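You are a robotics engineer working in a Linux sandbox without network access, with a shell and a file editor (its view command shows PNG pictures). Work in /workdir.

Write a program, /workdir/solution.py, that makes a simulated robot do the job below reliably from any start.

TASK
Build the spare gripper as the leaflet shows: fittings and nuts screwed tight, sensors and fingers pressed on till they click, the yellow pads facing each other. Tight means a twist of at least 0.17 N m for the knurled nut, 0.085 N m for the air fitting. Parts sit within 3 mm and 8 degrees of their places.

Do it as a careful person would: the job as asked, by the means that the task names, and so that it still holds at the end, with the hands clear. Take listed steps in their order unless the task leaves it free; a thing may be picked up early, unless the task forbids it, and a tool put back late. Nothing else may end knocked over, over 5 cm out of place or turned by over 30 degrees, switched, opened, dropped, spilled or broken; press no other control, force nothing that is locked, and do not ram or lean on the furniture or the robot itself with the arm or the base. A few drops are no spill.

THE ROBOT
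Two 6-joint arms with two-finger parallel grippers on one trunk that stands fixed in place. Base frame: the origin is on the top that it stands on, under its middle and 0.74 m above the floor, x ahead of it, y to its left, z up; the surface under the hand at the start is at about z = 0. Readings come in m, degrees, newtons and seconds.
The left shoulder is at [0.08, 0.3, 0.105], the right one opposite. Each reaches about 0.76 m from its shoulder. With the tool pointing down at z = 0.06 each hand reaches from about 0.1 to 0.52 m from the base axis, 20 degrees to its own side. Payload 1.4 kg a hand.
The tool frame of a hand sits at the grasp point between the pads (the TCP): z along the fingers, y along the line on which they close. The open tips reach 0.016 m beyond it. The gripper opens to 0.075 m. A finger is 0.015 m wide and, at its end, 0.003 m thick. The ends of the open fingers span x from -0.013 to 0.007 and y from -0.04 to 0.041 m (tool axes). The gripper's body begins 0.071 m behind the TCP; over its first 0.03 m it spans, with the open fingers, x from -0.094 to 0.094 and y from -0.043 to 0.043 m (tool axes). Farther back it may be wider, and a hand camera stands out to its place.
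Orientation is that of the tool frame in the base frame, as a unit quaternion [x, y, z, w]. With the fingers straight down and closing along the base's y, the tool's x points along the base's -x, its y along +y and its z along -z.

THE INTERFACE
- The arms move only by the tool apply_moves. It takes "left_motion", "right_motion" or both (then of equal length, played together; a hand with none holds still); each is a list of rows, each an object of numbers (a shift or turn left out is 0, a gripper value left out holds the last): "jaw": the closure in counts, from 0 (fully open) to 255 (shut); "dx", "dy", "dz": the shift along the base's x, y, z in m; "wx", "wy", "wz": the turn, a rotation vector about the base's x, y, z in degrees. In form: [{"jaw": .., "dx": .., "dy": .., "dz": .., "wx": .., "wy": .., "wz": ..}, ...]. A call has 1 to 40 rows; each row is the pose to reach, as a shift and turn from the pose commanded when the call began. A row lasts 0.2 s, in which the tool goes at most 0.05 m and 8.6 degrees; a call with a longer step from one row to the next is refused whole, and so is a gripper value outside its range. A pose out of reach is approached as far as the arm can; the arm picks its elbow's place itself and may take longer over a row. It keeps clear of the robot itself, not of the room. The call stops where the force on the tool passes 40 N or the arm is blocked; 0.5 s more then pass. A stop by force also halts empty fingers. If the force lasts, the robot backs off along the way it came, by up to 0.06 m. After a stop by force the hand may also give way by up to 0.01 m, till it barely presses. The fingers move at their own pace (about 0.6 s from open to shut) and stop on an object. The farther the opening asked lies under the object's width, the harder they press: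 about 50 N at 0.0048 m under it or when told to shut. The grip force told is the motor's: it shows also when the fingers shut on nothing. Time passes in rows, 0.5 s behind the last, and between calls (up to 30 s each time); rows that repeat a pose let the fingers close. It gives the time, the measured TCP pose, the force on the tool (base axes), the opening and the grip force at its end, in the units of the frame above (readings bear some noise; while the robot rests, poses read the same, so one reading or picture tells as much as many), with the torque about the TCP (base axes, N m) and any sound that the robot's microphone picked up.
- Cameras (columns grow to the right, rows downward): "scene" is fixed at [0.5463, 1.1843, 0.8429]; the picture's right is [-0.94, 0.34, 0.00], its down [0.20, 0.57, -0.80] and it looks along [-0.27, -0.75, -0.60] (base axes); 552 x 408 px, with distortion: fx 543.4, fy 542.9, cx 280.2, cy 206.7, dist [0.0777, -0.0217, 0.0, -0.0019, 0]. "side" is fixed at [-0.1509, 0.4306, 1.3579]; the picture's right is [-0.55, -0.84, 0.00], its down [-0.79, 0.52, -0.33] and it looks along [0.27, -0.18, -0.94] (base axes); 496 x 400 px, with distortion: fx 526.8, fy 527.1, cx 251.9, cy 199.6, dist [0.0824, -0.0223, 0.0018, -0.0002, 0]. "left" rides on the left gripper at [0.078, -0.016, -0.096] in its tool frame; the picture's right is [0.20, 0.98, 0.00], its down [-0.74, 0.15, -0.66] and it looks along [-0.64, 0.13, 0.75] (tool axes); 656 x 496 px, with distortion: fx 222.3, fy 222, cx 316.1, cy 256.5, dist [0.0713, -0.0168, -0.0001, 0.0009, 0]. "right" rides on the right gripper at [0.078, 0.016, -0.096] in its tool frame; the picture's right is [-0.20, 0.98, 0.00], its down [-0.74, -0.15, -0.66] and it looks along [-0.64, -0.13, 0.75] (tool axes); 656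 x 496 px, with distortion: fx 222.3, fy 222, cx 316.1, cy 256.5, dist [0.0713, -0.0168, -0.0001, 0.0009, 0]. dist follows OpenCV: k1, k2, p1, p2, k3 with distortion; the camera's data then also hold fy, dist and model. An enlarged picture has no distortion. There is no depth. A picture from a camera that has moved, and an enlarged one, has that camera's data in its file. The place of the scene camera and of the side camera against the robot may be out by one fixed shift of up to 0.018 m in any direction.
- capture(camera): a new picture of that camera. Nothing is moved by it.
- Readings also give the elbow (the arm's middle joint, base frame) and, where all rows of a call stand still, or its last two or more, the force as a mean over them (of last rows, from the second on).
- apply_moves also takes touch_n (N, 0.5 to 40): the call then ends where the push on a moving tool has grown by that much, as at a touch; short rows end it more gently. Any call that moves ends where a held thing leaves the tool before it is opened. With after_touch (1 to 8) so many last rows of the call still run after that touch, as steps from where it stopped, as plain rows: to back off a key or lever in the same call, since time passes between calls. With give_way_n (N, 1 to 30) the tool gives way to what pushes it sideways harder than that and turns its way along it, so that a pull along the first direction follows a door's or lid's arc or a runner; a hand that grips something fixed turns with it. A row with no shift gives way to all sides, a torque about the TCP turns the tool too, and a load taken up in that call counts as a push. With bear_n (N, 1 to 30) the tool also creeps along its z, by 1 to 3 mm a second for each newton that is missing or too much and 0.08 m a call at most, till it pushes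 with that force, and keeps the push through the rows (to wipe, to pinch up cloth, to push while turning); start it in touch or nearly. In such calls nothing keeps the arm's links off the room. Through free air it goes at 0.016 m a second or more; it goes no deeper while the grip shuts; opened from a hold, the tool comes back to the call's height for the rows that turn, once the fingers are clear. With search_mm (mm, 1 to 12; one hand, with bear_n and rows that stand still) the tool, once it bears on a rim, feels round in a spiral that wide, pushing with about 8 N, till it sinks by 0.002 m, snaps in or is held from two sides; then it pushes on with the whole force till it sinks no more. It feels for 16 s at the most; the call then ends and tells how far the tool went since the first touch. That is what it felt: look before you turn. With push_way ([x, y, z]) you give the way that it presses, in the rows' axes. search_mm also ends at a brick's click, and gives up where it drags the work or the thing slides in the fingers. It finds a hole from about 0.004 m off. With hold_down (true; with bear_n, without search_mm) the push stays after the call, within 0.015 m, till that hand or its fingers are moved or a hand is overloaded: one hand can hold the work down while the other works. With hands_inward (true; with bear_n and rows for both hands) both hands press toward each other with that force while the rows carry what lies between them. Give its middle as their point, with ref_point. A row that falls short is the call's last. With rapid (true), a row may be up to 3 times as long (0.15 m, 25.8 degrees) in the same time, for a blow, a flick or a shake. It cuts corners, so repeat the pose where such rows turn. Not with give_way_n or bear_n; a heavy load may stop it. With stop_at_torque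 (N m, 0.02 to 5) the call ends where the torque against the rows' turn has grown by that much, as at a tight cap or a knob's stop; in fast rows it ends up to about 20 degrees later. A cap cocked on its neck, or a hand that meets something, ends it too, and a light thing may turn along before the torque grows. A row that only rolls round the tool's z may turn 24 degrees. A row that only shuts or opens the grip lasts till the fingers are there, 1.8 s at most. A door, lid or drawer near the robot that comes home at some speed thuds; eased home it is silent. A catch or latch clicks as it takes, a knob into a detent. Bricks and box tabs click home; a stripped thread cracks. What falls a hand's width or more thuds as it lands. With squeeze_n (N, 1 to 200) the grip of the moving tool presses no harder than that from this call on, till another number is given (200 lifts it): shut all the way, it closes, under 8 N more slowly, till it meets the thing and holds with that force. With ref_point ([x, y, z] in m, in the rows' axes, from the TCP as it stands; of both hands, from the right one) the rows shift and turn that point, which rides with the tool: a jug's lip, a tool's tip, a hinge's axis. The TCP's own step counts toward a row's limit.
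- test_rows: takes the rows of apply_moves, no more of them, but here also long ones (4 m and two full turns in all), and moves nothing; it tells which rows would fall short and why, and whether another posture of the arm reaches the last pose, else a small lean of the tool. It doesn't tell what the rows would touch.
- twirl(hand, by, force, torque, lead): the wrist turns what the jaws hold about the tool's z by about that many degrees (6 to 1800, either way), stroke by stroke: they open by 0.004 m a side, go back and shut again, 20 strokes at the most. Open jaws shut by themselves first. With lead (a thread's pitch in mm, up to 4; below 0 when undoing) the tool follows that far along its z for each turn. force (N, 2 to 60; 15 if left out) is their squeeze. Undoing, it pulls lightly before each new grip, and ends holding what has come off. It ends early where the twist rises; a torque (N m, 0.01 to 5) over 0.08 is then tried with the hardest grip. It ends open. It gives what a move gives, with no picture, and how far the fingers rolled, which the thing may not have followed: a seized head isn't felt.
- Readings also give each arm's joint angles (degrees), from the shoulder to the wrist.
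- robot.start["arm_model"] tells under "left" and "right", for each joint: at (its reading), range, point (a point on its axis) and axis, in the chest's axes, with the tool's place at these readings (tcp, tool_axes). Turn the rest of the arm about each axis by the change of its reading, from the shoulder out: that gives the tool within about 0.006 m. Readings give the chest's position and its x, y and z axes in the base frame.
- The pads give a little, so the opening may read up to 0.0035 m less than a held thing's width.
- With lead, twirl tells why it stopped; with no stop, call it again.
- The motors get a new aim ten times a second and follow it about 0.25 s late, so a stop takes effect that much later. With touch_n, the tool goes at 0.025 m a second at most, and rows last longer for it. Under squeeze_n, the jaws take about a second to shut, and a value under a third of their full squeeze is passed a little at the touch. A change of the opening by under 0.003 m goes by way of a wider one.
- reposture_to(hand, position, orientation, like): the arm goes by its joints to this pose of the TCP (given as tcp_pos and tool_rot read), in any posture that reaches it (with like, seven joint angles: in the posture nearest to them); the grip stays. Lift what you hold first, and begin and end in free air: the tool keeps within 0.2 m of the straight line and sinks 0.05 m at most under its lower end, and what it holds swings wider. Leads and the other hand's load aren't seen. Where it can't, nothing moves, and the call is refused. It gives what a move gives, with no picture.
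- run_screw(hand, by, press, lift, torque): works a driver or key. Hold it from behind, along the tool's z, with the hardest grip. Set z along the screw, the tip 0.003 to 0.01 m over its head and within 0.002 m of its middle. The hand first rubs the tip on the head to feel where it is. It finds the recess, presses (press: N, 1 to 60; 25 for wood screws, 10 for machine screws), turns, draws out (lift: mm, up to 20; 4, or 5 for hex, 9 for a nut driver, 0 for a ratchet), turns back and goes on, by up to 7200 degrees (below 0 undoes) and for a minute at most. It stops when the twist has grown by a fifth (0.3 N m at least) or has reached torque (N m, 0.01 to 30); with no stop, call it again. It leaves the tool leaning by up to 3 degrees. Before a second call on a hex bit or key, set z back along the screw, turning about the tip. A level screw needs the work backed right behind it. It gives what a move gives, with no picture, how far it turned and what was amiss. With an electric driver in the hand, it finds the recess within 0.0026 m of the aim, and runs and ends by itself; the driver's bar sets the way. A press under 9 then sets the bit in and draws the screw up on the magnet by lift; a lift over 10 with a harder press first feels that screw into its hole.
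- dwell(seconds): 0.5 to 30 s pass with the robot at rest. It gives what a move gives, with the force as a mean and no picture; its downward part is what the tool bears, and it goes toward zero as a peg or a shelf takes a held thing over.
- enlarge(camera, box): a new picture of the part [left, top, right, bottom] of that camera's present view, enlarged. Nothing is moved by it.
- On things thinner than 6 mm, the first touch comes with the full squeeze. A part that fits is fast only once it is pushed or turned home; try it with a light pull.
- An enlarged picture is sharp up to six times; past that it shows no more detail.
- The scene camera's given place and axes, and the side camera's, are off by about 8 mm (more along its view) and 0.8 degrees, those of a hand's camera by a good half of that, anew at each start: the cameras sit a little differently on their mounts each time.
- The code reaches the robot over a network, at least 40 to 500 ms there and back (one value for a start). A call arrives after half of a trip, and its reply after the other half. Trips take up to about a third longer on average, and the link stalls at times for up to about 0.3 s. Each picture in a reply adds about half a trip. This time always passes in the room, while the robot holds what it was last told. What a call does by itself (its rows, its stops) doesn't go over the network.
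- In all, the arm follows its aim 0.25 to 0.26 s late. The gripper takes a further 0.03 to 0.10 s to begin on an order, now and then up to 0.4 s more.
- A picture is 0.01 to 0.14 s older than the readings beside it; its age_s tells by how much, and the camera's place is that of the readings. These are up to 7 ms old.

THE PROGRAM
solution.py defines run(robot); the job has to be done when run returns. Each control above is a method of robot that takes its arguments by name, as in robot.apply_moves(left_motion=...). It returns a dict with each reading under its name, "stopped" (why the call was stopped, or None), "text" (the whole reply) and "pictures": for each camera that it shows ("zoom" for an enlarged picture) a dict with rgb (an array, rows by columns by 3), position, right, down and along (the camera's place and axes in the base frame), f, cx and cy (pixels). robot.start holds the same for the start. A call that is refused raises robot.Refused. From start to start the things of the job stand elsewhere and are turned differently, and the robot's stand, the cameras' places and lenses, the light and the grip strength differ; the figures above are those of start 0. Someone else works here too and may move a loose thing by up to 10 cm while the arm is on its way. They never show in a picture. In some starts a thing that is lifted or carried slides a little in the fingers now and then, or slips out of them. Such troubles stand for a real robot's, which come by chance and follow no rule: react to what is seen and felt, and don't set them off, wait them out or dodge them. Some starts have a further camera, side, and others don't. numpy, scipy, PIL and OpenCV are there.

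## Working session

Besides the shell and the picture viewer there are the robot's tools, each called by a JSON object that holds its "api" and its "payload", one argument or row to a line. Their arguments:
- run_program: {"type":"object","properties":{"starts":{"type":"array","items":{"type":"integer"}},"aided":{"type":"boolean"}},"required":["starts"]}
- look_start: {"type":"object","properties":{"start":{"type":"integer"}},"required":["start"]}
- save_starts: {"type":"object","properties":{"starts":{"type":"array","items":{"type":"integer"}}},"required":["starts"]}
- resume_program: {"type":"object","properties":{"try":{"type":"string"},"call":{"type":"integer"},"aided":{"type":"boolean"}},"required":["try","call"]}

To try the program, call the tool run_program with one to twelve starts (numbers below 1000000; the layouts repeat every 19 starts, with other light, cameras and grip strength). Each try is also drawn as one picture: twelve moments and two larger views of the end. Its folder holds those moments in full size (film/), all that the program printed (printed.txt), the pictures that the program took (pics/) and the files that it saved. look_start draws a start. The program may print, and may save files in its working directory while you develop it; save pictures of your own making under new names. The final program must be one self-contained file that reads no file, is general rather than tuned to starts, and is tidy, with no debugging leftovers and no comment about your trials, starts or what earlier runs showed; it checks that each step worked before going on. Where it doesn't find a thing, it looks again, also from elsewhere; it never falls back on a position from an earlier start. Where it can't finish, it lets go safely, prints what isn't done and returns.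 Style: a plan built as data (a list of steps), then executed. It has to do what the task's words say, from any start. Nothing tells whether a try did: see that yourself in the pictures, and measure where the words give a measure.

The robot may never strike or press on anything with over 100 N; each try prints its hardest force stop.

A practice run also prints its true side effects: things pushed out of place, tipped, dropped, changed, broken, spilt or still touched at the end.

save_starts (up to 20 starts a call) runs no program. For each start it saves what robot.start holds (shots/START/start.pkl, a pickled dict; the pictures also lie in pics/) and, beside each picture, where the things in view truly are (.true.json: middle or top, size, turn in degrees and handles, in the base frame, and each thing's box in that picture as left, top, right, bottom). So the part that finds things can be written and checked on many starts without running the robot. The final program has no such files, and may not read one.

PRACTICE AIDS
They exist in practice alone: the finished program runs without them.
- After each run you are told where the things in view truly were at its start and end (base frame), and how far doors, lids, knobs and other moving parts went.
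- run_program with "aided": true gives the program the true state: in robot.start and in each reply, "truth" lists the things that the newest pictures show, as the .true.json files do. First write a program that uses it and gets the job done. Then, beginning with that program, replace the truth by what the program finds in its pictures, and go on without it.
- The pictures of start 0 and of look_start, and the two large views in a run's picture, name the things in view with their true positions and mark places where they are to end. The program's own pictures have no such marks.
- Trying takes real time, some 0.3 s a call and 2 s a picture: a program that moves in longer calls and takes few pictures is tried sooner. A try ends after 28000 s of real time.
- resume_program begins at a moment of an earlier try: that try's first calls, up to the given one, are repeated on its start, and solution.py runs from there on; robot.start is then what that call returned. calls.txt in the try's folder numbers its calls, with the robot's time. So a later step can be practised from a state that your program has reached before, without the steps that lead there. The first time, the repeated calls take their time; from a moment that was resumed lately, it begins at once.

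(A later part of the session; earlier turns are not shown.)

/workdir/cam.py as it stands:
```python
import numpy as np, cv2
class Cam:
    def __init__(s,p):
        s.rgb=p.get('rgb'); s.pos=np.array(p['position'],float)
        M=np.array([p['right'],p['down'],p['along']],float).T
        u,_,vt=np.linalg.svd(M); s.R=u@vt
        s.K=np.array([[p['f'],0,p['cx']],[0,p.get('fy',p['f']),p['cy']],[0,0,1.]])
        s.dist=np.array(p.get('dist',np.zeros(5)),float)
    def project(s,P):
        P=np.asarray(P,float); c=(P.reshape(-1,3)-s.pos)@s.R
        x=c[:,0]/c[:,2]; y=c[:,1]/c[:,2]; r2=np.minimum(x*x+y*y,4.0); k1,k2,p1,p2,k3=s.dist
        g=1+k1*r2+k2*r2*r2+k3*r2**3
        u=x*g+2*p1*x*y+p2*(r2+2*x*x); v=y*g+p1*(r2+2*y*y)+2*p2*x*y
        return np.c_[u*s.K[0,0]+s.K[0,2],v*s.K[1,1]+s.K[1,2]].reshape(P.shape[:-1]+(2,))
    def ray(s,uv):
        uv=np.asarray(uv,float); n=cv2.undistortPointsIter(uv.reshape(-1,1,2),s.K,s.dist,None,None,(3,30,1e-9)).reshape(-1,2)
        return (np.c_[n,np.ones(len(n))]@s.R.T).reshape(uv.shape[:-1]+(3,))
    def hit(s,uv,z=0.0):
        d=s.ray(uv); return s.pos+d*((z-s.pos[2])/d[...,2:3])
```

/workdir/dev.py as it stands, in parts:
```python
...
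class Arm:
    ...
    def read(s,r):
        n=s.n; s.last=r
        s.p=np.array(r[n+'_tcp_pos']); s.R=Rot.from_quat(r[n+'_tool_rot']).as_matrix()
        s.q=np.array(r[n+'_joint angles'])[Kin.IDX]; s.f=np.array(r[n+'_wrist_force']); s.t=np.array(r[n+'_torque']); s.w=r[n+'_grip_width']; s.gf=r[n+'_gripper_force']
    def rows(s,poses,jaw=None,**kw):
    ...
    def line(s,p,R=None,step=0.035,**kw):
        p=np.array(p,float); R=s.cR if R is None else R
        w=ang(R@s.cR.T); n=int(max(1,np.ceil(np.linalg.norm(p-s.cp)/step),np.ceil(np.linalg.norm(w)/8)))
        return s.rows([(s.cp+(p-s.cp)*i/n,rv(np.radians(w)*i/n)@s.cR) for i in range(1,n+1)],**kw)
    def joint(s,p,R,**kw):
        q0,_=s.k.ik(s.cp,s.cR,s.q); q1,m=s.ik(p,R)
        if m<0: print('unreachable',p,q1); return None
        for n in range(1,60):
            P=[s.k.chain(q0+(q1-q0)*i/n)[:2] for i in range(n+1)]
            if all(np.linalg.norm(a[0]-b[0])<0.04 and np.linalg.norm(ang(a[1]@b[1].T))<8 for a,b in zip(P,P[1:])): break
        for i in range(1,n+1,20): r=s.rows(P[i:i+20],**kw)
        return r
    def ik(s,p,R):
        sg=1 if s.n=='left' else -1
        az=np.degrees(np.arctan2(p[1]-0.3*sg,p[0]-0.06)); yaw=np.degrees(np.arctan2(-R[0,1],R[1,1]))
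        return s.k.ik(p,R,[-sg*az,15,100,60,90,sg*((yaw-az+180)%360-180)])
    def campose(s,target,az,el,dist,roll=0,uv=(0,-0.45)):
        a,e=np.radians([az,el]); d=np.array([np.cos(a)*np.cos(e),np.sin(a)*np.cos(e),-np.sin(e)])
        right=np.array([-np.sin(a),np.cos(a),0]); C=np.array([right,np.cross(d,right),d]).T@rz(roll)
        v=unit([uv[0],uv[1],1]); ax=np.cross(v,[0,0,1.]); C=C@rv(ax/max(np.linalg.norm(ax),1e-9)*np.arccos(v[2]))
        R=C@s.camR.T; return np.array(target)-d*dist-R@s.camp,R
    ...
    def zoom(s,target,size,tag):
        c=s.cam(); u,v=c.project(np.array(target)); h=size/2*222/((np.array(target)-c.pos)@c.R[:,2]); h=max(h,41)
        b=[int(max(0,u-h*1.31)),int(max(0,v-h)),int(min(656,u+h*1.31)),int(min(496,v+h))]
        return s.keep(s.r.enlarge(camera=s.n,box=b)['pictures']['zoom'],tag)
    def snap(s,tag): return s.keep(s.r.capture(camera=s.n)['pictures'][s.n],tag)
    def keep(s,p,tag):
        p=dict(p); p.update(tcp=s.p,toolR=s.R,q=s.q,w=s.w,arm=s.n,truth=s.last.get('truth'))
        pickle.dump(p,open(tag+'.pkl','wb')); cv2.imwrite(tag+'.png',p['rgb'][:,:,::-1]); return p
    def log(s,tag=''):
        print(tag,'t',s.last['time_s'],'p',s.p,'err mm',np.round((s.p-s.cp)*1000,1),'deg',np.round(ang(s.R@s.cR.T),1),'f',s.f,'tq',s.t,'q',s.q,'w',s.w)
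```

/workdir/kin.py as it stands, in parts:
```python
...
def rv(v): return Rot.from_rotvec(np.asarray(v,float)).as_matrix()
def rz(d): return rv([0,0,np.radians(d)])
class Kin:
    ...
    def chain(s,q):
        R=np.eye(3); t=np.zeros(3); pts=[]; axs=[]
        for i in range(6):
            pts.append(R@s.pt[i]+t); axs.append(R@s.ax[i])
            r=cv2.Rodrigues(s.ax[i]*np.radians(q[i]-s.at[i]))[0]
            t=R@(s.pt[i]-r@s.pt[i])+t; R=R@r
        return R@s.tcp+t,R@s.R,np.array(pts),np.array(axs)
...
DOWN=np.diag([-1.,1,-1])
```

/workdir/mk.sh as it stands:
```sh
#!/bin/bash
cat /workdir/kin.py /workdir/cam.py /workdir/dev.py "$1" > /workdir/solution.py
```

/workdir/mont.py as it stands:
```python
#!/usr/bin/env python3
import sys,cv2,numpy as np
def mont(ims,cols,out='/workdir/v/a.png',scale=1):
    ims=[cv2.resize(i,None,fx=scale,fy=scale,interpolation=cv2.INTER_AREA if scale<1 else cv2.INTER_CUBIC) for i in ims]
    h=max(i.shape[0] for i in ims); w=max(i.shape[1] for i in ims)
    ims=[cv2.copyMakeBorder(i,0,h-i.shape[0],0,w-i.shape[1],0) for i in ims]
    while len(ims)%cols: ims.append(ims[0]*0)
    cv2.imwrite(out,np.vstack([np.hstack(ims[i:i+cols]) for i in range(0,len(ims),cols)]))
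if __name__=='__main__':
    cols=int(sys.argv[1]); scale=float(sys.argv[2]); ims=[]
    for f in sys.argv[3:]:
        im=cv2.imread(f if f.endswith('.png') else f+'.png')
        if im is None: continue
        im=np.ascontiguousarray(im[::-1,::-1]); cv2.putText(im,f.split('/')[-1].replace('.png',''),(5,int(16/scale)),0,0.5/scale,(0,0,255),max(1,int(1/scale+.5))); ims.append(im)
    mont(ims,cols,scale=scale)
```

View /workdir/v/b.png

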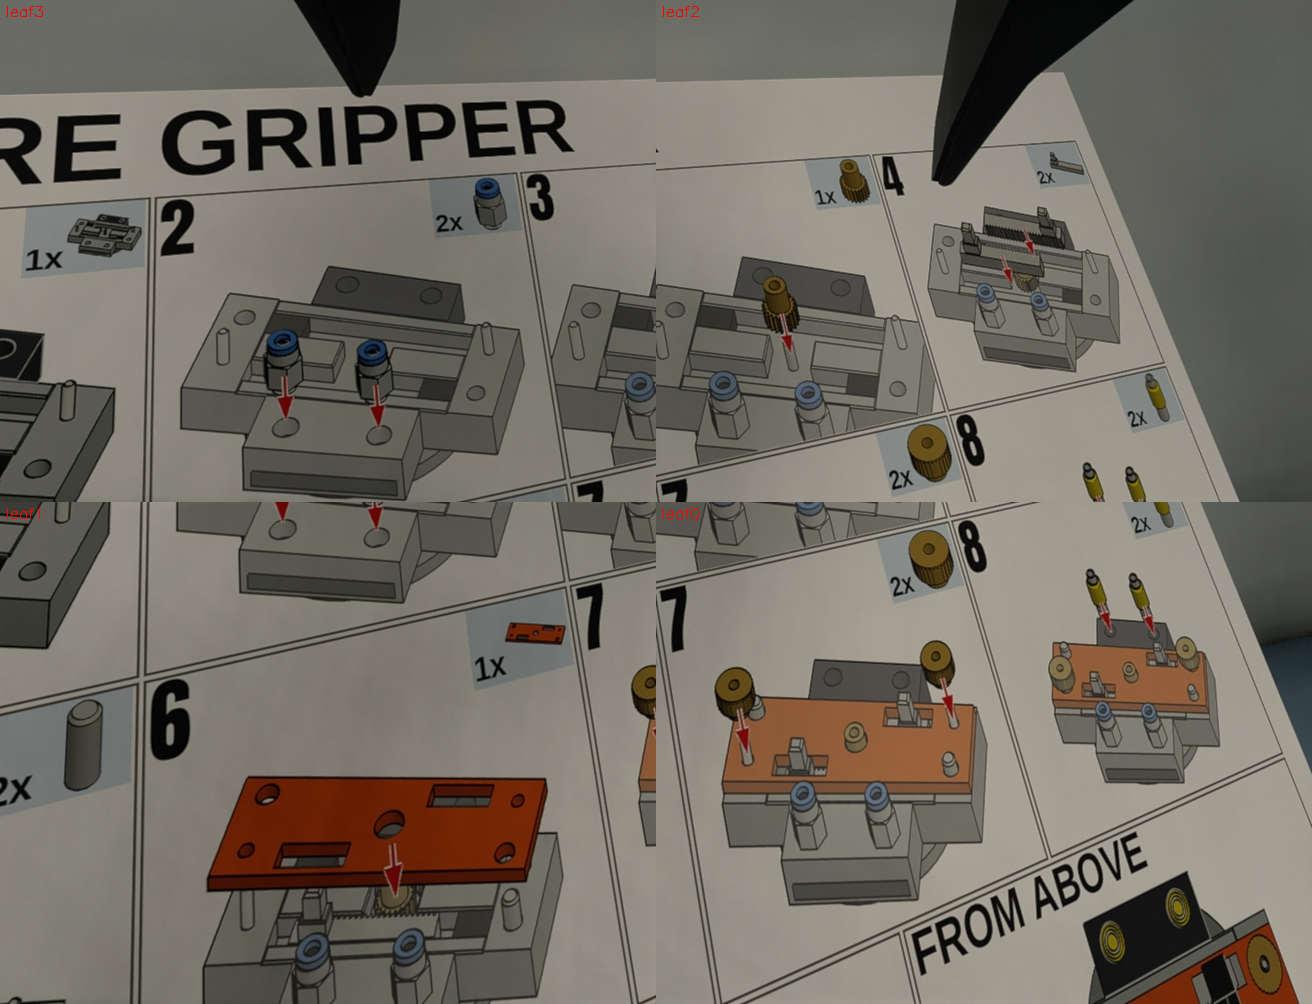

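View /workdir/v/a.png

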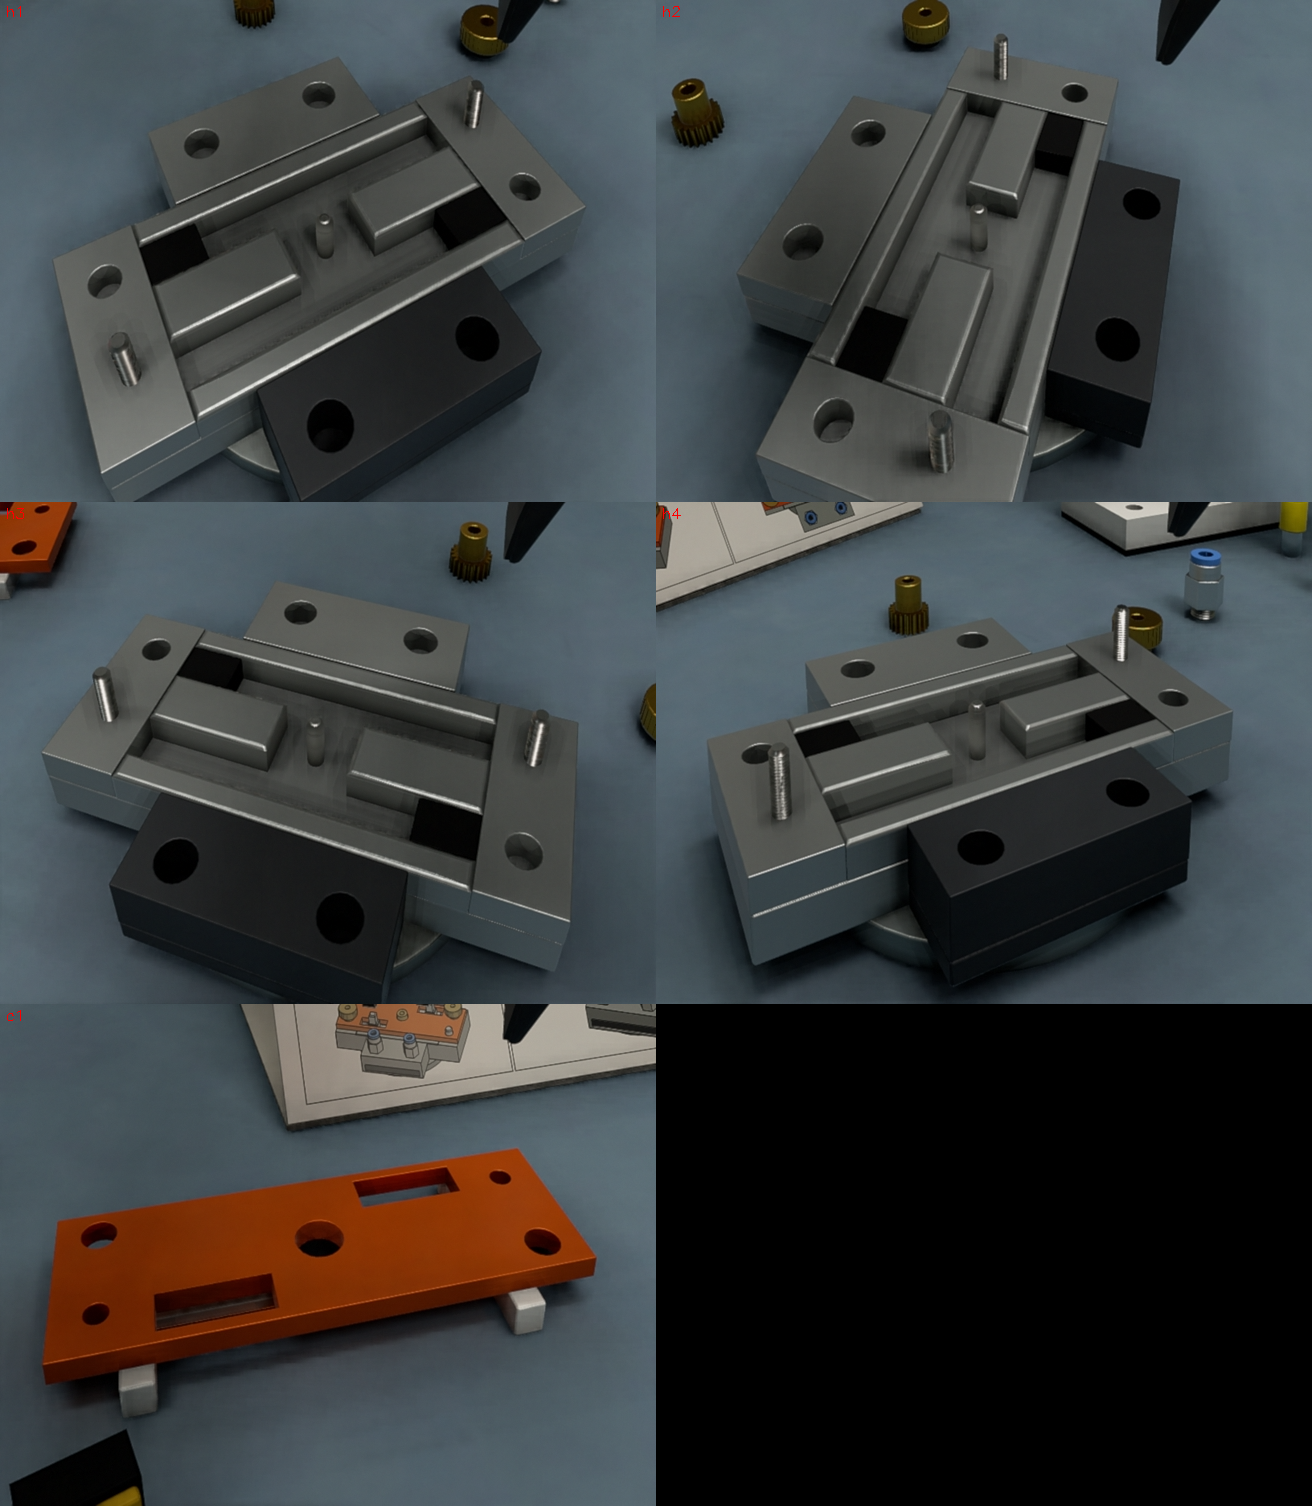

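```bash
cd /workdir; cat > e1.py <<'E'
def run(robot):
    L=Arm(robot,'left'); Rr=Arm(robot,'right')
    T={}
    for t in robot.start['truth']: T.setdefault(t['name'],[]).append(np.array(t['centre']))
    L.line(L.cp+[0,0,0.03]); Rr.line(Rr.cp+[0,0,0.025])
    p,R=Rr.campose([0.66,-0.07,0.17],0,30,0.25); Rr.joint(p,R); Rr.snap('leafR')
    Rr.zoom([0.67,-0.075,0.20],0.1,'p4')
    p,R=Rr.campose([0.60,-0.0,0.05],10,40,0.25); Rr.joint(p,R); Rr.snap('leafR2')
    Rr.zoom([0.585,-0.01,0.05],0.12,'pa')
    Rr.zoom([0.585,0.10,0.05],0.12,'pb')
    Rr.zoom([0.57,0.2,0.05],0.12,'pc')
    Rr.zoom([0.62,0.2,0.13],0.12,'pd')
    for nm,k,azs in [('pinion',0,[40]),('knurled nut',0,[30]),('air fitting',0,[30]),('jaw sensor',0,[10]),('dowel pin',1,[-10])]:
      H=T[nm][k]
      for i,(az,el,d) in enumerate([(azs[0],28,0.22),(azs[0],62,0.21)]):
        p,R=Rr.campose(H,az,el,d)
        if Rr.joint(p,R): Rr.zoom(H,0.05,f'{nm[:4]}{i}')
    Rr.joint(np.array([0.35,-0.3,0.14]),DOWN)
    for nm,k,azs in [('toothed jaw',1,[-40,10,70]),('gripper finger',1,[-70,-20,25,70]),('toothed jaw',0,[-85,-20])]:
      H=T[nm][k]
      for i,(az,el,d) in enumerate([(a,38,0.24) for a in azs]+[(azs[1],70,0.22)]):
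        p,R=L.campose(H,az,el,d)
        if L.joint(p,R): L.zoom(H,0.05,f'{nm[:4]}{k}{i}')
E
./mk.sh e1.py
```

```text
(no output)
```

{"api": "run_program", "payload": {
  "starts": [2],
  "aided": true
}}

```text
start 2: the program crashed; ended at 2 s after 8 calls; force stops 0; side effects: none; picture: runs/004_start2/film.png
truly, at the start (base frame, m): gripper housing middle [0.276, 0.004, 0.03], turned 73.0 degrees; pinion middle [0.405, -0.069, 0.013], turned 113.0 degrees; gripper cover middle [0.405, 0.227, 0.016], turned -85.0 degrees; toothed jaw middle [0.197, 0.245, 0.018], turned 4.0 degrees; dowel pin middle [0.174, -0.221, 0.014], turned -32.0 degrees; toothed jaw middle [0.457, 0.39, 0.018], turned 141.0 degrees; dowel pin middle [0.363, -0.371, 0.014], turned 20.0 degrees; gripper finger middle [0.239, 0.156, 0.034], turned 162.0 degrees; knurled nut middle [0.307, -0.135, 0.009], turned 35.0 degrees; air fitting middle [0.304, -0.191, 0.018], turned 103.0 degrees; jaw sensor middle [0.263, -0.267, 0.024], turned -92.0 degrees; gripper finger middle [0.304, 0.294, 0.034], turned -160.0 degrees; knurled nut middle [0.587, -0.25, 0.009], turned -50.0 degrees; air fitting middle [0.195, -0.32, 0.018], turned 110.0 degrees; jaw sensor middle [0.311, -0.308, 0.024], turned -47.0 degrees; pin holder middle [0.4, -0.304, 0.013], turned -110.0 degrees
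truly, at the end (base frame, m): gripper housing middle [0.276, 0.004, 0.03], turned 73.0 degrees; pinion middle [0.405, -0.069, 0.013], turned 113.0 degrees; gripper cover middle [0.405, 0.227, 0.016], turned -85.0 degrees; toothed jaw middle [0.197, 0.245, 0.018], turned 4.0 degrees; dowel pin middle [0.174, -0.221, 0.014], turned -32.0 degrees; toothed jaw middle [0.457, 0.39, 0.018], turned 141.0 degrees; dowel pin middle [0.363, -0.371, 0.014], turned 20.0 degrees; gripper finger middle [0.239, 0.156, 0.034], turned 162.0 degrees; knurled nut middle [0.307, -0.135, 0.009], turned 35.0 degrees; air fitting middle [0.304, -0.191, 0.018], turned 103.0 degrees; jaw sensor middle [0.263, -0.267, 0.024], turned -92.0 degrees; gripper finger middle [0.304, 0.294, 0.034], turned -160.0 degrees; knurled nut middle [0.587, -0.25, 0.009], turned -50.0 degrees; air fitting middle [0.195, -0.32, 0.018], turned 110.0 degrees; jaw sensor middle [0.311, -0.308, 0.024], turned -47.0 degrees; pin holder middle [0.4, -0.304, 0.013], turned -110.0 degrees
unreachable [ 0.5672 -0.0701  0.2794] [ 29.3017  44.6657  20.      75.8274 109.5275  10.6855]
unreachable [ 0.5288 -0.0127  0.1738] [ 34.7173  53.4029  20.      75.8627 103.1954   9.5575]
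Traceback (most recent call last):
  File "solution.py", line 124, in run
    Rr.zoom([0.57,0.2,0.05],0.12,'pc')
    ~~~~~~~^^^^^^^^^^^^^^^^^^^^^^^^^^^
  File "solution.py", line 107, in zoom
    return s.keep(s.r.enlarge(camera=s.n,box=b)['pictures']['zoom'],tag)
                  ~~~~~~~~~~~^^^^^^^^^^^^^^^^^^
Refused: 727 is not a number from 0 to 656
```

```bash
cd /workdir; cat >> dev.py <<'E'
    def aim(s,target,az,el,dist,minz=0.09):
        for dd in [0,0.02,0.04,0.06,0.09,0.12,0.16]:
            for roll in [0,20,-20,40,-40]:
                for uv in [(0,-0.45),(0,-0.7),(0,-0.3)]:
                    p,R=s.campose(target,az,el,dist+dd,roll,uv)
                    if p[2]>minz and s.ik(p,R)[1]>3: return s.joint(p,R)
        print('no view',target,az,el)
E
python3 - <<'E'
import re
s=open('/workdir/e1.py').read()
s=re.sub(r"p,R=(\w+)\.campose\((.*?)\); \w+\.joint\(p,R\)",r"\1.aim(\2)",s)
s=re.sub(r"p,R=(\w+)\.campose\((.*?)\)\n\s+if \w+\.joint\(p,R\)",r"if \1.aim(\2)",s)
open('/workdir/e1.py','w').write(s)
E
./mk.sh e1.py
```

```text
(no output)
```

{"api": "run_program", "payload": {
  "starts": [2],
  "aided": true
}}

```text
start 2: the program ran to its end; ended at 52 s after 54 calls; force stops 0; side effects: none; picture: runs/005_start2/film.png
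truly, at the start (base frame, m): gripper housing middle [0.276, 0.004, 0.03], turned 73.0 degrees; pinion middle [0.405, -0.069, 0.013], turned 113.0 degrees; gripper cover middle [0.405, 0.227, 0.016], turned -85.0 degrees; toothed jaw middle [0.197, 0.245, 0.018], turned 4.0 degrees; dowel pin middle [0.174, -0.221, 0.014], turned -32.0 degrees; toothed jaw middle [0.457, 0.39, 0.018], turned 141.0 degrees; dowel pin middle [0.363, -0.371, 0.014], turned 20.0 degrees; gripper finger middle [0.239, 0.156, 0.034], turned 162.0 degrees; knurled nut middle [0.307, -0.135, 0.009], turned 35.0 degrees; air fitting middle [0.304, -0.191, 0.018], turned 103.0 degrees; jaw sensor middle [0.263, -0.267, 0.024], turned -92.0 degrees; gripper finger middle [0.304, 0.294, 0.034], turned -160.0 degrees; knurled nut middle [0.587, -0.25, 0.009], turned -50.0 degrees; air fitting middle [0.195, -0.32, 0.018], turned 110.0 degrees; jaw sensor middle [0.311, -0.308, 0.024], turned -47.0 degrees; pin holder middle [0.4, -0.304, 0.013], turned -110.0 degrees
truly, at the end (base frame, m): gripper housing middle [0.276, 0.004, 0.03], turned 73.0 degrees; pinion middle [0.405, -0.069, 0.013], turned 113.0 degrees; gripper cover middle [0.405, 0.227, 0.016], turned -85.0 degrees; toothed jaw middle [0.197, 0.245, 0.018], turned 4.0 degrees; dowel pin middle [0.174, -0.221, 0.014], turned -32.0 degrees; toothed jaw middle [0.457, 0.39, 0.018], turned 141.0 degrees; dowel pin middle [0.363, -0.371, 0.014], turned 20.0 degrees; gripper finger middle [0.239, 0.156, 0.034], turned 162.0 degrees; knurled nut middle [0.307, -0.135, 0.009], turned 35.0 degrees; air fitting middle [0.304, -0.191, 0.018], turned 103.0 degrees; jaw sensor middle [0.263, -0.267, 0.024], turned -92.0 degrees; gripper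 finger middle [0.304, 0.294, 0.034], turned -160.0 degrees; knurled nut middle [0.587, -0.25, 0.009], turned -50.0 degrees; air fitting middle [0.195, -0.32, 0.018], turned 110.0 degrees; jaw sensor middle [0.311, -0.308, 0.024], turned -47.0 degrees; pin holder middle [0.4, -0.304, 0.013], turned -110.0 degrees
no view [0.197 0.245 0.018] -85 38
```

```bash
cd /workdir/runs/005_start2; ls *.png | tr '\n' ' '; ../../mont.py 3 0.85 p4 pa pb pc pd leafR2; cp ../../v/a.png ../../v/b.png;  ../../mont.py 5 0.55 pini0 knur0 'air 0' 'jaw 0' dowe0 pini1 knur1 'air 1' 'jaw 1' dowe1 toot*.png grip*.png
```

```text
air 0.png air 1.png dowe0.png dowe1.png film.png grip10.png grip11.png grip12.png grip13.png grip14.png jaw 0.png jaw 1.png knur0.png knur1.png leafR.png leafR2.png p4.png pa.png pb.png pc.png pd.png pini0.png pini1.png toot01.png toot02.png toot10.png toot11.png toot12.png toot13.png 
```

View /workdir/v/b.png

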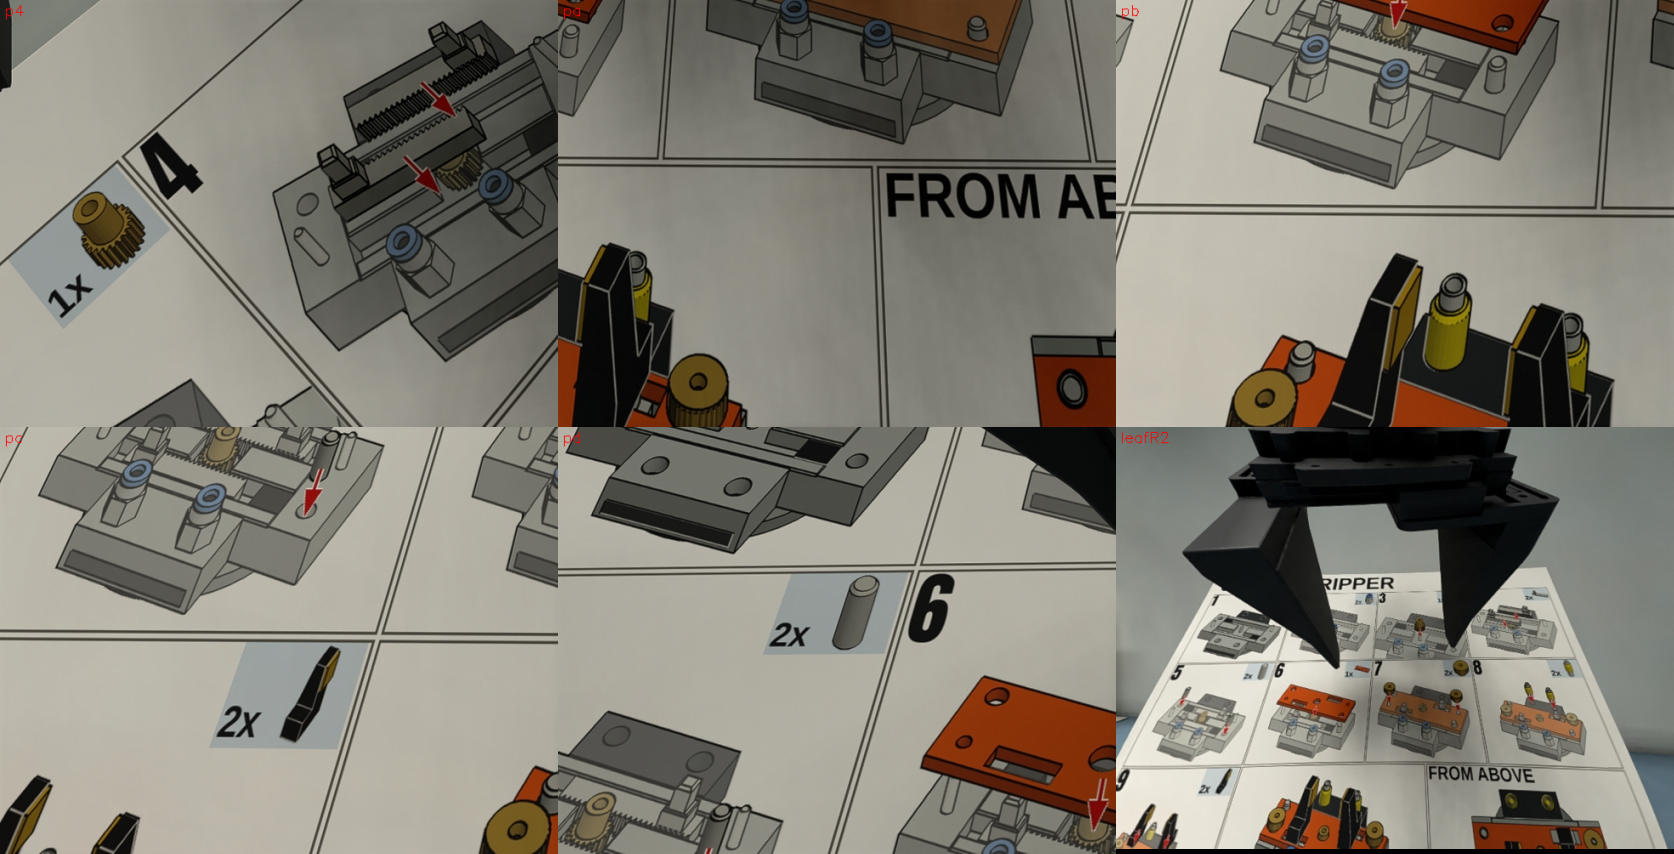

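View /workdir/v/a.png

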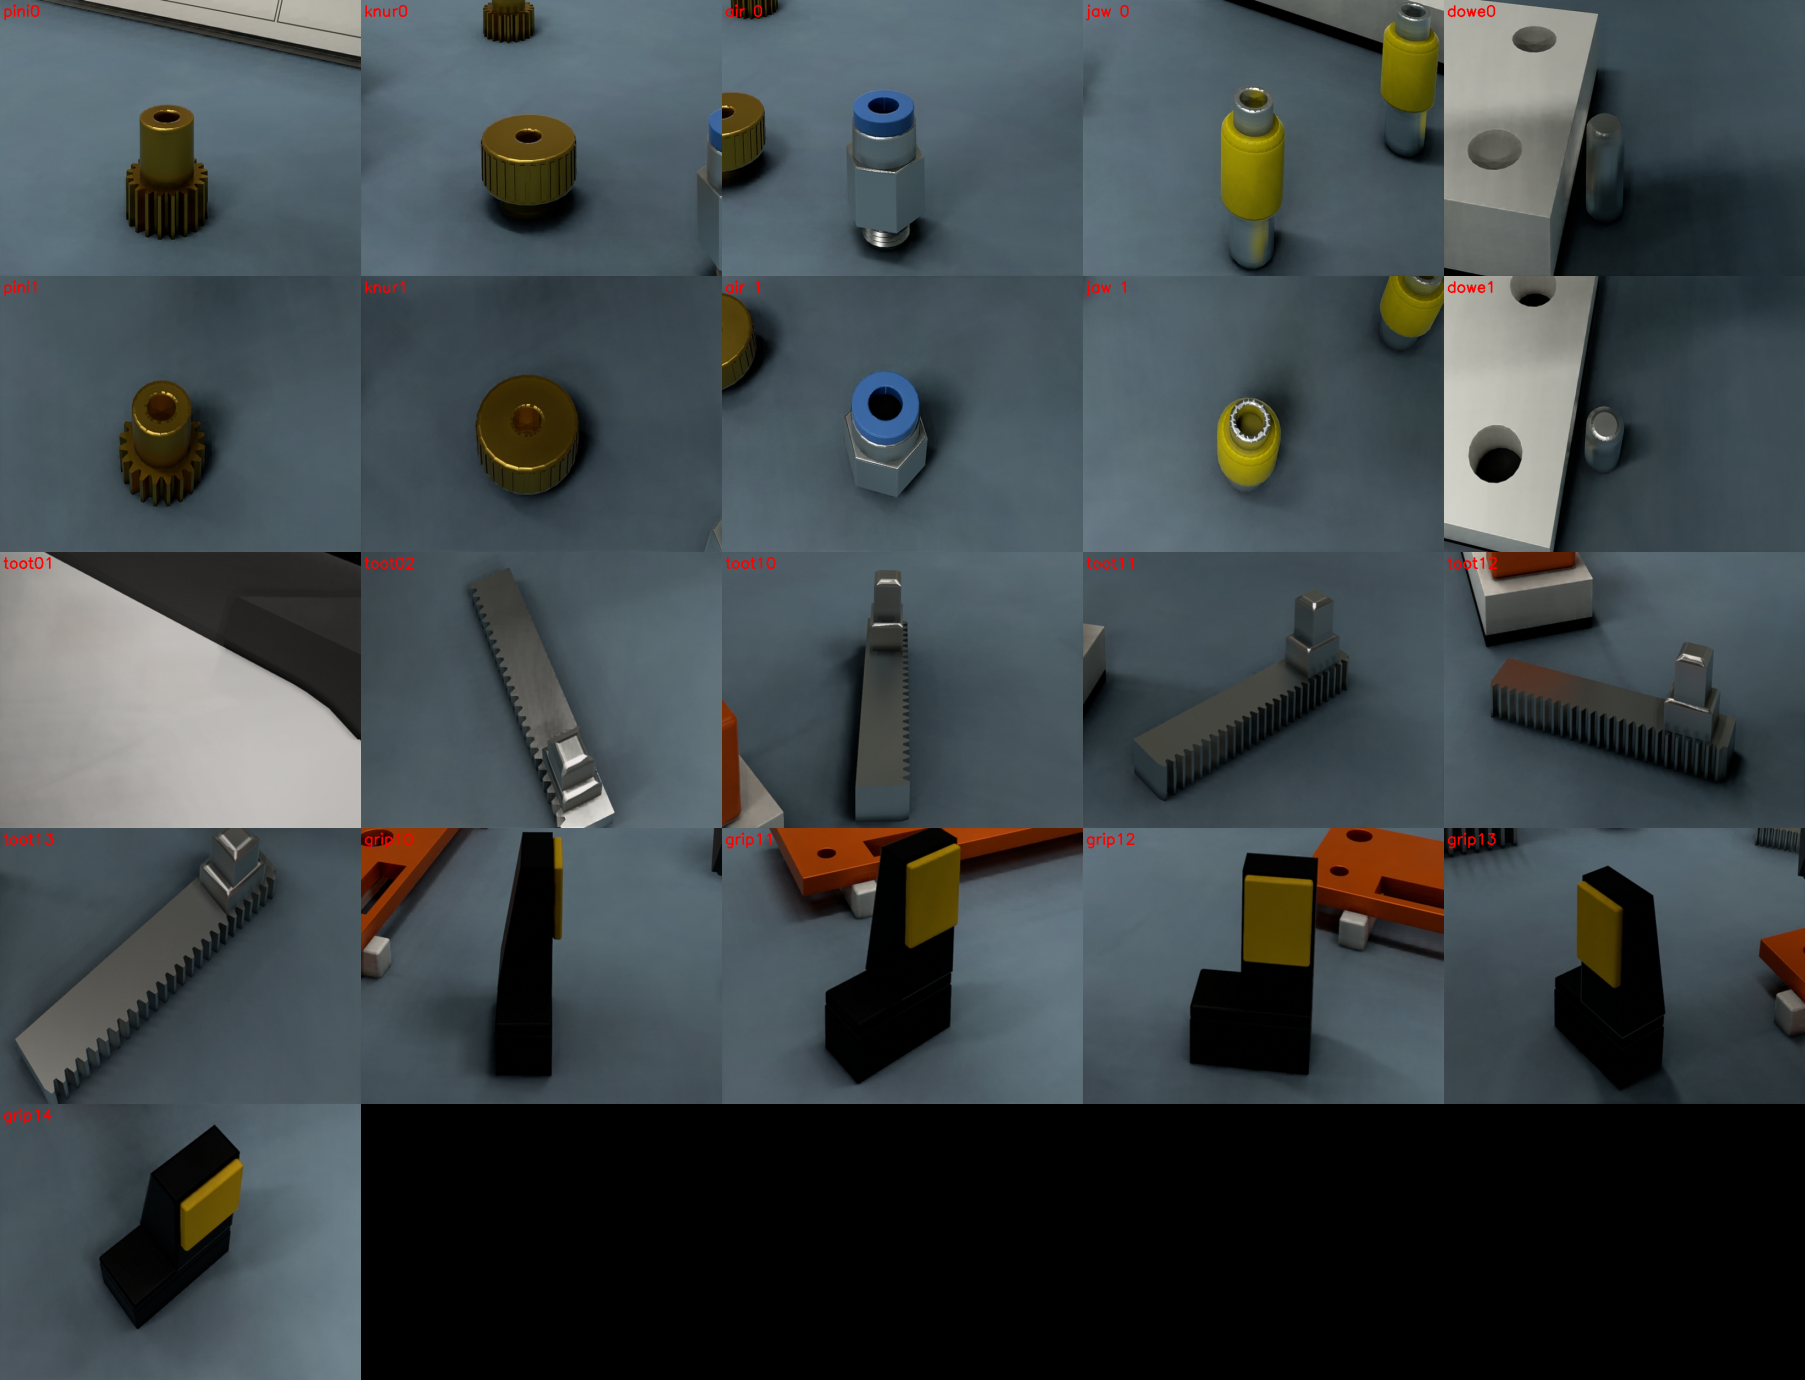

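```bash
cd /workdir; cat > pg.py <<'E'
import pickle,numpy as np,cv2
from kin import *; from cam import *
from scipy.optimize import least_squares
np.set_printoptions(precision=2,suppress=True,linewidth=200)
obs={
'h1':(0,0,dict(A=(54,258),B=(469,76),C=(585,208),D=(101,474),g1=(149,132),g2=(338,57),f1=(201,143),f2=(318,95),d1=(104,281),d2=(524,186),s1=(330,425),s2=(477,338),b1=(258,392),b2=(486,268),b3=(541,351),st1=(121,341),st2=(476,86),ax=(325,218),axb=(325,252))),
'h2':(656,0,dict(A=(757,457),B=(967,45),C=(1118,78),g1=(737,273),g2=(852,96),f1=(802,241),f2=(867,132),d1=(833,417),d2=(1074,92),s1=(1117,339),s2=(1141,203),b2=(1099,160),b3=(1180,179),b4=(1151,401),b1=(1047,369),st1=(939,420),st2=(1001,37),ax=(978,210),axb=(980,246))),
'h3':(0,502,dict(A=(145,614),B=(579,722),C=(570,922),D=(42,752),g1=(279,582),g2=(469,624),f1=(300,612),f2=(420,641),d1=(156,649),d2=(524,850),s1=(175,860),s2=(339,917),b1=(167,793),b2=(408,871),b4=(109,884),b3=(390,989),st1=(101,674),st2=(541,716),ax=(315,722),axb=(316,760))),
'h4':(656,502,dict(A=(707,738),C=(1233,711),D=(748,879),g1=(805,662),g2=(994,617),f1=(857,668),f2=(972,640),d2=(1173,697),s1=(980,847),s2=(1127,792),b1=(908,823),b2=(1132,748),b3=(1191,799),b4=(951,895),st1=(779,749),st2=(1121,608),ax=(977,706),axb=(978,755),Db=(754,964),b4b=(955,985),Cb=(1225,780))),
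}
names=sorted({k for o in obs.values() for k in o[2]}-set('ABCD'))
cams={k:Cam(pickle.load(open(f'runs/003_start2/{k}.pkl','rb'))) for k in obs}
def corners(w): return dict(A=[85,-w,0],B=[-85,-w,0],C=[-85,w,0],D=[85,w,0])
Rh=rz(73); ph=np.array([276,4,40.])
x0=[28]
for k in obs: x0+=list(Rot.from_matrix(Rh.T@cams[k].R).as_rotvec())+list(Rh.T@(cams[k].pos*1000-ph))
x0+=[0]*3*len(names)
def res(x):
    P=corners(x[0]); P.update({n:x[25+3*i:28+3*i] for i,n in enumerate(names)}); r=[]
    for j,(k,(ox,oy,o)) in enumerate(obs.items()):
        c=Cam.__new__(Cam); c.K=cams[k].K; c.dist=cams[k].dist; c.R=rv(x[1+6*j:4+6*j]); c.pos=x[4+6*j:7+6*j]
        for n,(u,v) in o.items(): r+=list(c.project(np.array(P[n],float))-[655-(u-ox),501-(v-oy)])
    r+=[P['Db'][0]-85,P['Db'][1]-x[0],P['Cb'][0]+85,P['Cb'][1]-x[0],P['b4b'][0]-P['b4'][0],P['b4b'][1]-P['b4'][1]]
    return np.array(r)
s=least_squares(res,x0,loss='soft_l1'); x=s.x; print(x[0],np.sqrt(np.mean(s.fun**2)))
for i,n in enumerate(names): print(n,x[25+3*i:28+3*i])
out={}
for j,k in enumerate(obs):
    print(k,x[4+6*j:7+6*j]-x0[4+6*j:7+6*j],np.degrees(Rot.from_matrix(rv(x[1+6*j:4+6*j])@rv(x0[1+6*j:4+6*j]).T).as_rotvec()))
    out[k]=(rv(x[1+6*j:4+6*j]),x[4+6*j:7+6*j])
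pickle.dump(out,open('pg.pkl','wb'))
E
python3 pg.py
```

```text
33.65703062583191 0.9798517325657877
Cb [-84.38  33.02 -28.11]
Db [ 84.84  33.68 -27.03]
ax [-0.09 -0.34  7.12]
axb [ -0.01   0.28 -11.98]
b1 [39.48 34.14  0.04]
b2 [-40.11  34.41  -0.13]
b3 [-41.18  63.48  -0.87]
b4 [39.58 63.9   1.26]
b4b [ 38.81  64.19 -26.59]
d1 [ 71.09 -18.01   0.77]
d2 [-71.24  17.67   0.38]
f1 [ 25.19 -54.3   -0.27]
f2 [-24.97 -54.35  -0.6 ]
g1 [ 41.2  -69.54  -1.66]
g2 [-41.91 -69.26  -1.09]
s1 [25.2  51.95  0.78]
s2 [-24.95  51.99   0.79]
st1 [70.73 13.64 21.5 ]
st2 [-70.88 -14.13  21.49]
h1 [-1.08  5.3  10.5 ] [ 0.23 -0.54  0.83]
h2 [ 3.88  4.6  11.7 ] [ 0.18 -1.38  0.71]
h3 [-9.75  3.8   7.22] [-0.23 -0.67  0.85]
h4 [0.12 9.45 7.77] [ 0.26 -0.33  0.82]
```

```bash
cd /workdir; cat > rect.py <<'E'
import pickle,numpy as np,cv2
from cam import *
P=pickle.load(open('pg.pkl','rb'))
ims=[]
for k in ['h1','h3']:
    c=Cam(pickle.load(open(f'runs/003_start2/{k}.pkl','rb'))); c.R,c.pos=P[k]
    S=5
    Y,X=np.meshgrid(np.arange(40,-40,-1/S),np.arange(-90,90,1/S),indexing='ij')
    uv=c.project(np.dstack([X,Y,0*X])).astype(np.float32)
    im=cv2.remap(c.rgb,uv[...,0],uv[...,1],cv2.INTER_CUBIC)[:,:,::-1]
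    im=(255*(im/255.)**0.6).astype(np.uint8).copy()
    for x in range(-80,90,10):
        for y in range(-30,40,10): cv2.circle(im,((x+90)*S,(40-y)*S),1,(0,0,255),-1)
        cv2.putText(im,str(x),((x+90)*S-10,12),0,0.4,(0,255,255))
    for y in range(-30,40,10): cv2.putText(im,str(y),(0,(40-y)*S+4),0,0.4,(0,255,255))
    ims.append(im)
cv2.imwrite('v/a.png',np.vstack(ims))
E
python3 rect.py
```

```text
(no output)
```

View /workdir/v/a.png

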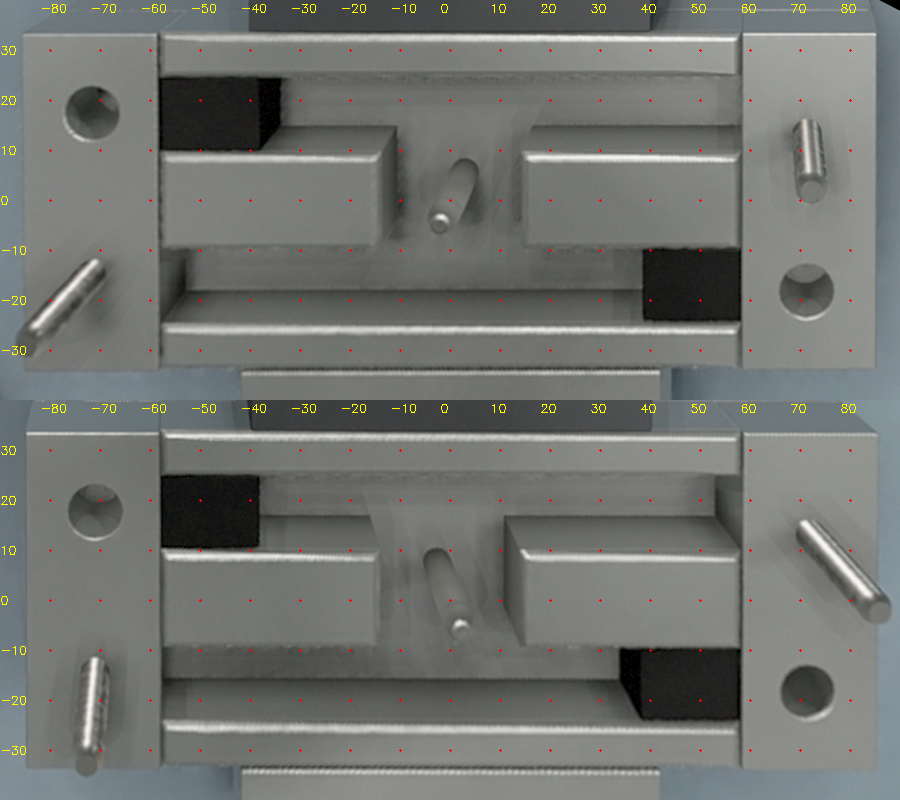

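```bash
cd /workdir; cat > e1.py <<'E'
def run(robot):
    L=Arm(robot,'left'); Rr=Arm(robot,'right')
    T={}
    for t in robot.start['truth']: T.setdefault(t['name'],[]).append(np.array(t['centre']))
    L.line(L.cp+[0,0,0.03]); Rr.line(Rr.cp+[0,0,0.025])
    Rr.aim([0.585,-0.04,0.05],10,40,0.25)
    Rr.keep(robot.enlarge(camera='right',box=[150,0,400,190])['pictures']['zoom'],'above0')
    Rr.snap('above1')
    Rr.joint(np.array([0.35,-0.3,0.14]),DOWN)
    H=T['gripper housing'][0]; rng=np.random.default_rng(0)
    for A,sg in [(L,1),(Rr,-1)]:
        n=0; poses=[]
        while len(poses)<28:
            az=np.degrees(np.arctan2(H[1]-0.3*sg,H[0]-0.06)); y=rng.uniform(-105,105)
            R=rz(az+y)@rv([rng.normal()*0.15,-abs(rng.normal())*0.25,0])@DOWN
            p=H+[rng.uniform(-.12,.12),rng.uniform(-.12,.12),rng.uniform(0.075,0.17)]
            if A.ik(p,R)[1]<4: continue
            c=(H-(p+R@A.camp))@(R@A.camR)
            if abs(c[0]/c[2])<0.6 and -0.8<c[1]/c[2]<-0.25: poses.append((y+rng.normal()*30,p,R))
        A.joint(np.array([0.28,0.12*sg,0.15]),rz(az)@DOWN)
        for i,(y,p,R) in enumerate(sorted(poses,key=lambda a:a[0])):
            A.joint(p,R); A.zoom(H,0.17,f'cal_{A.n}{i:02d}')
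        A.joint(np.array([0.28,0.12*sg,0.15]),rz(az)@DOWN)
        A.joint(np.array([0.35,0.3*sg,0.14]),DOWN)
    A=L; q0,_=A.k.ik(A.cp,A.cR,A.q); log=[]
    for j in range(6):
        seq=[-2,-1.5,-1,-.5,0,.5,1,1.5,2,1.75,1.5,1.25,1,.75,.5,0,-.5,-1,0]
        for d in seq:
            q=q0.copy(); q[j]+=d; A.rows([A.k.chain(q)[:2]]); log.append((j,q,A.q,A.k.ik(A.p,A.R,A.q)[0],A.f,A.t))
        print(j,[ (d,round(float(l[3][j]-q0[j]),2)) for d,l in zip(seq,log[-len(seq):])])
    pickle.dump(log,open('hyst.pkl','wb'))
E
./mk.sh e1.py
```

```text
(no output)
```

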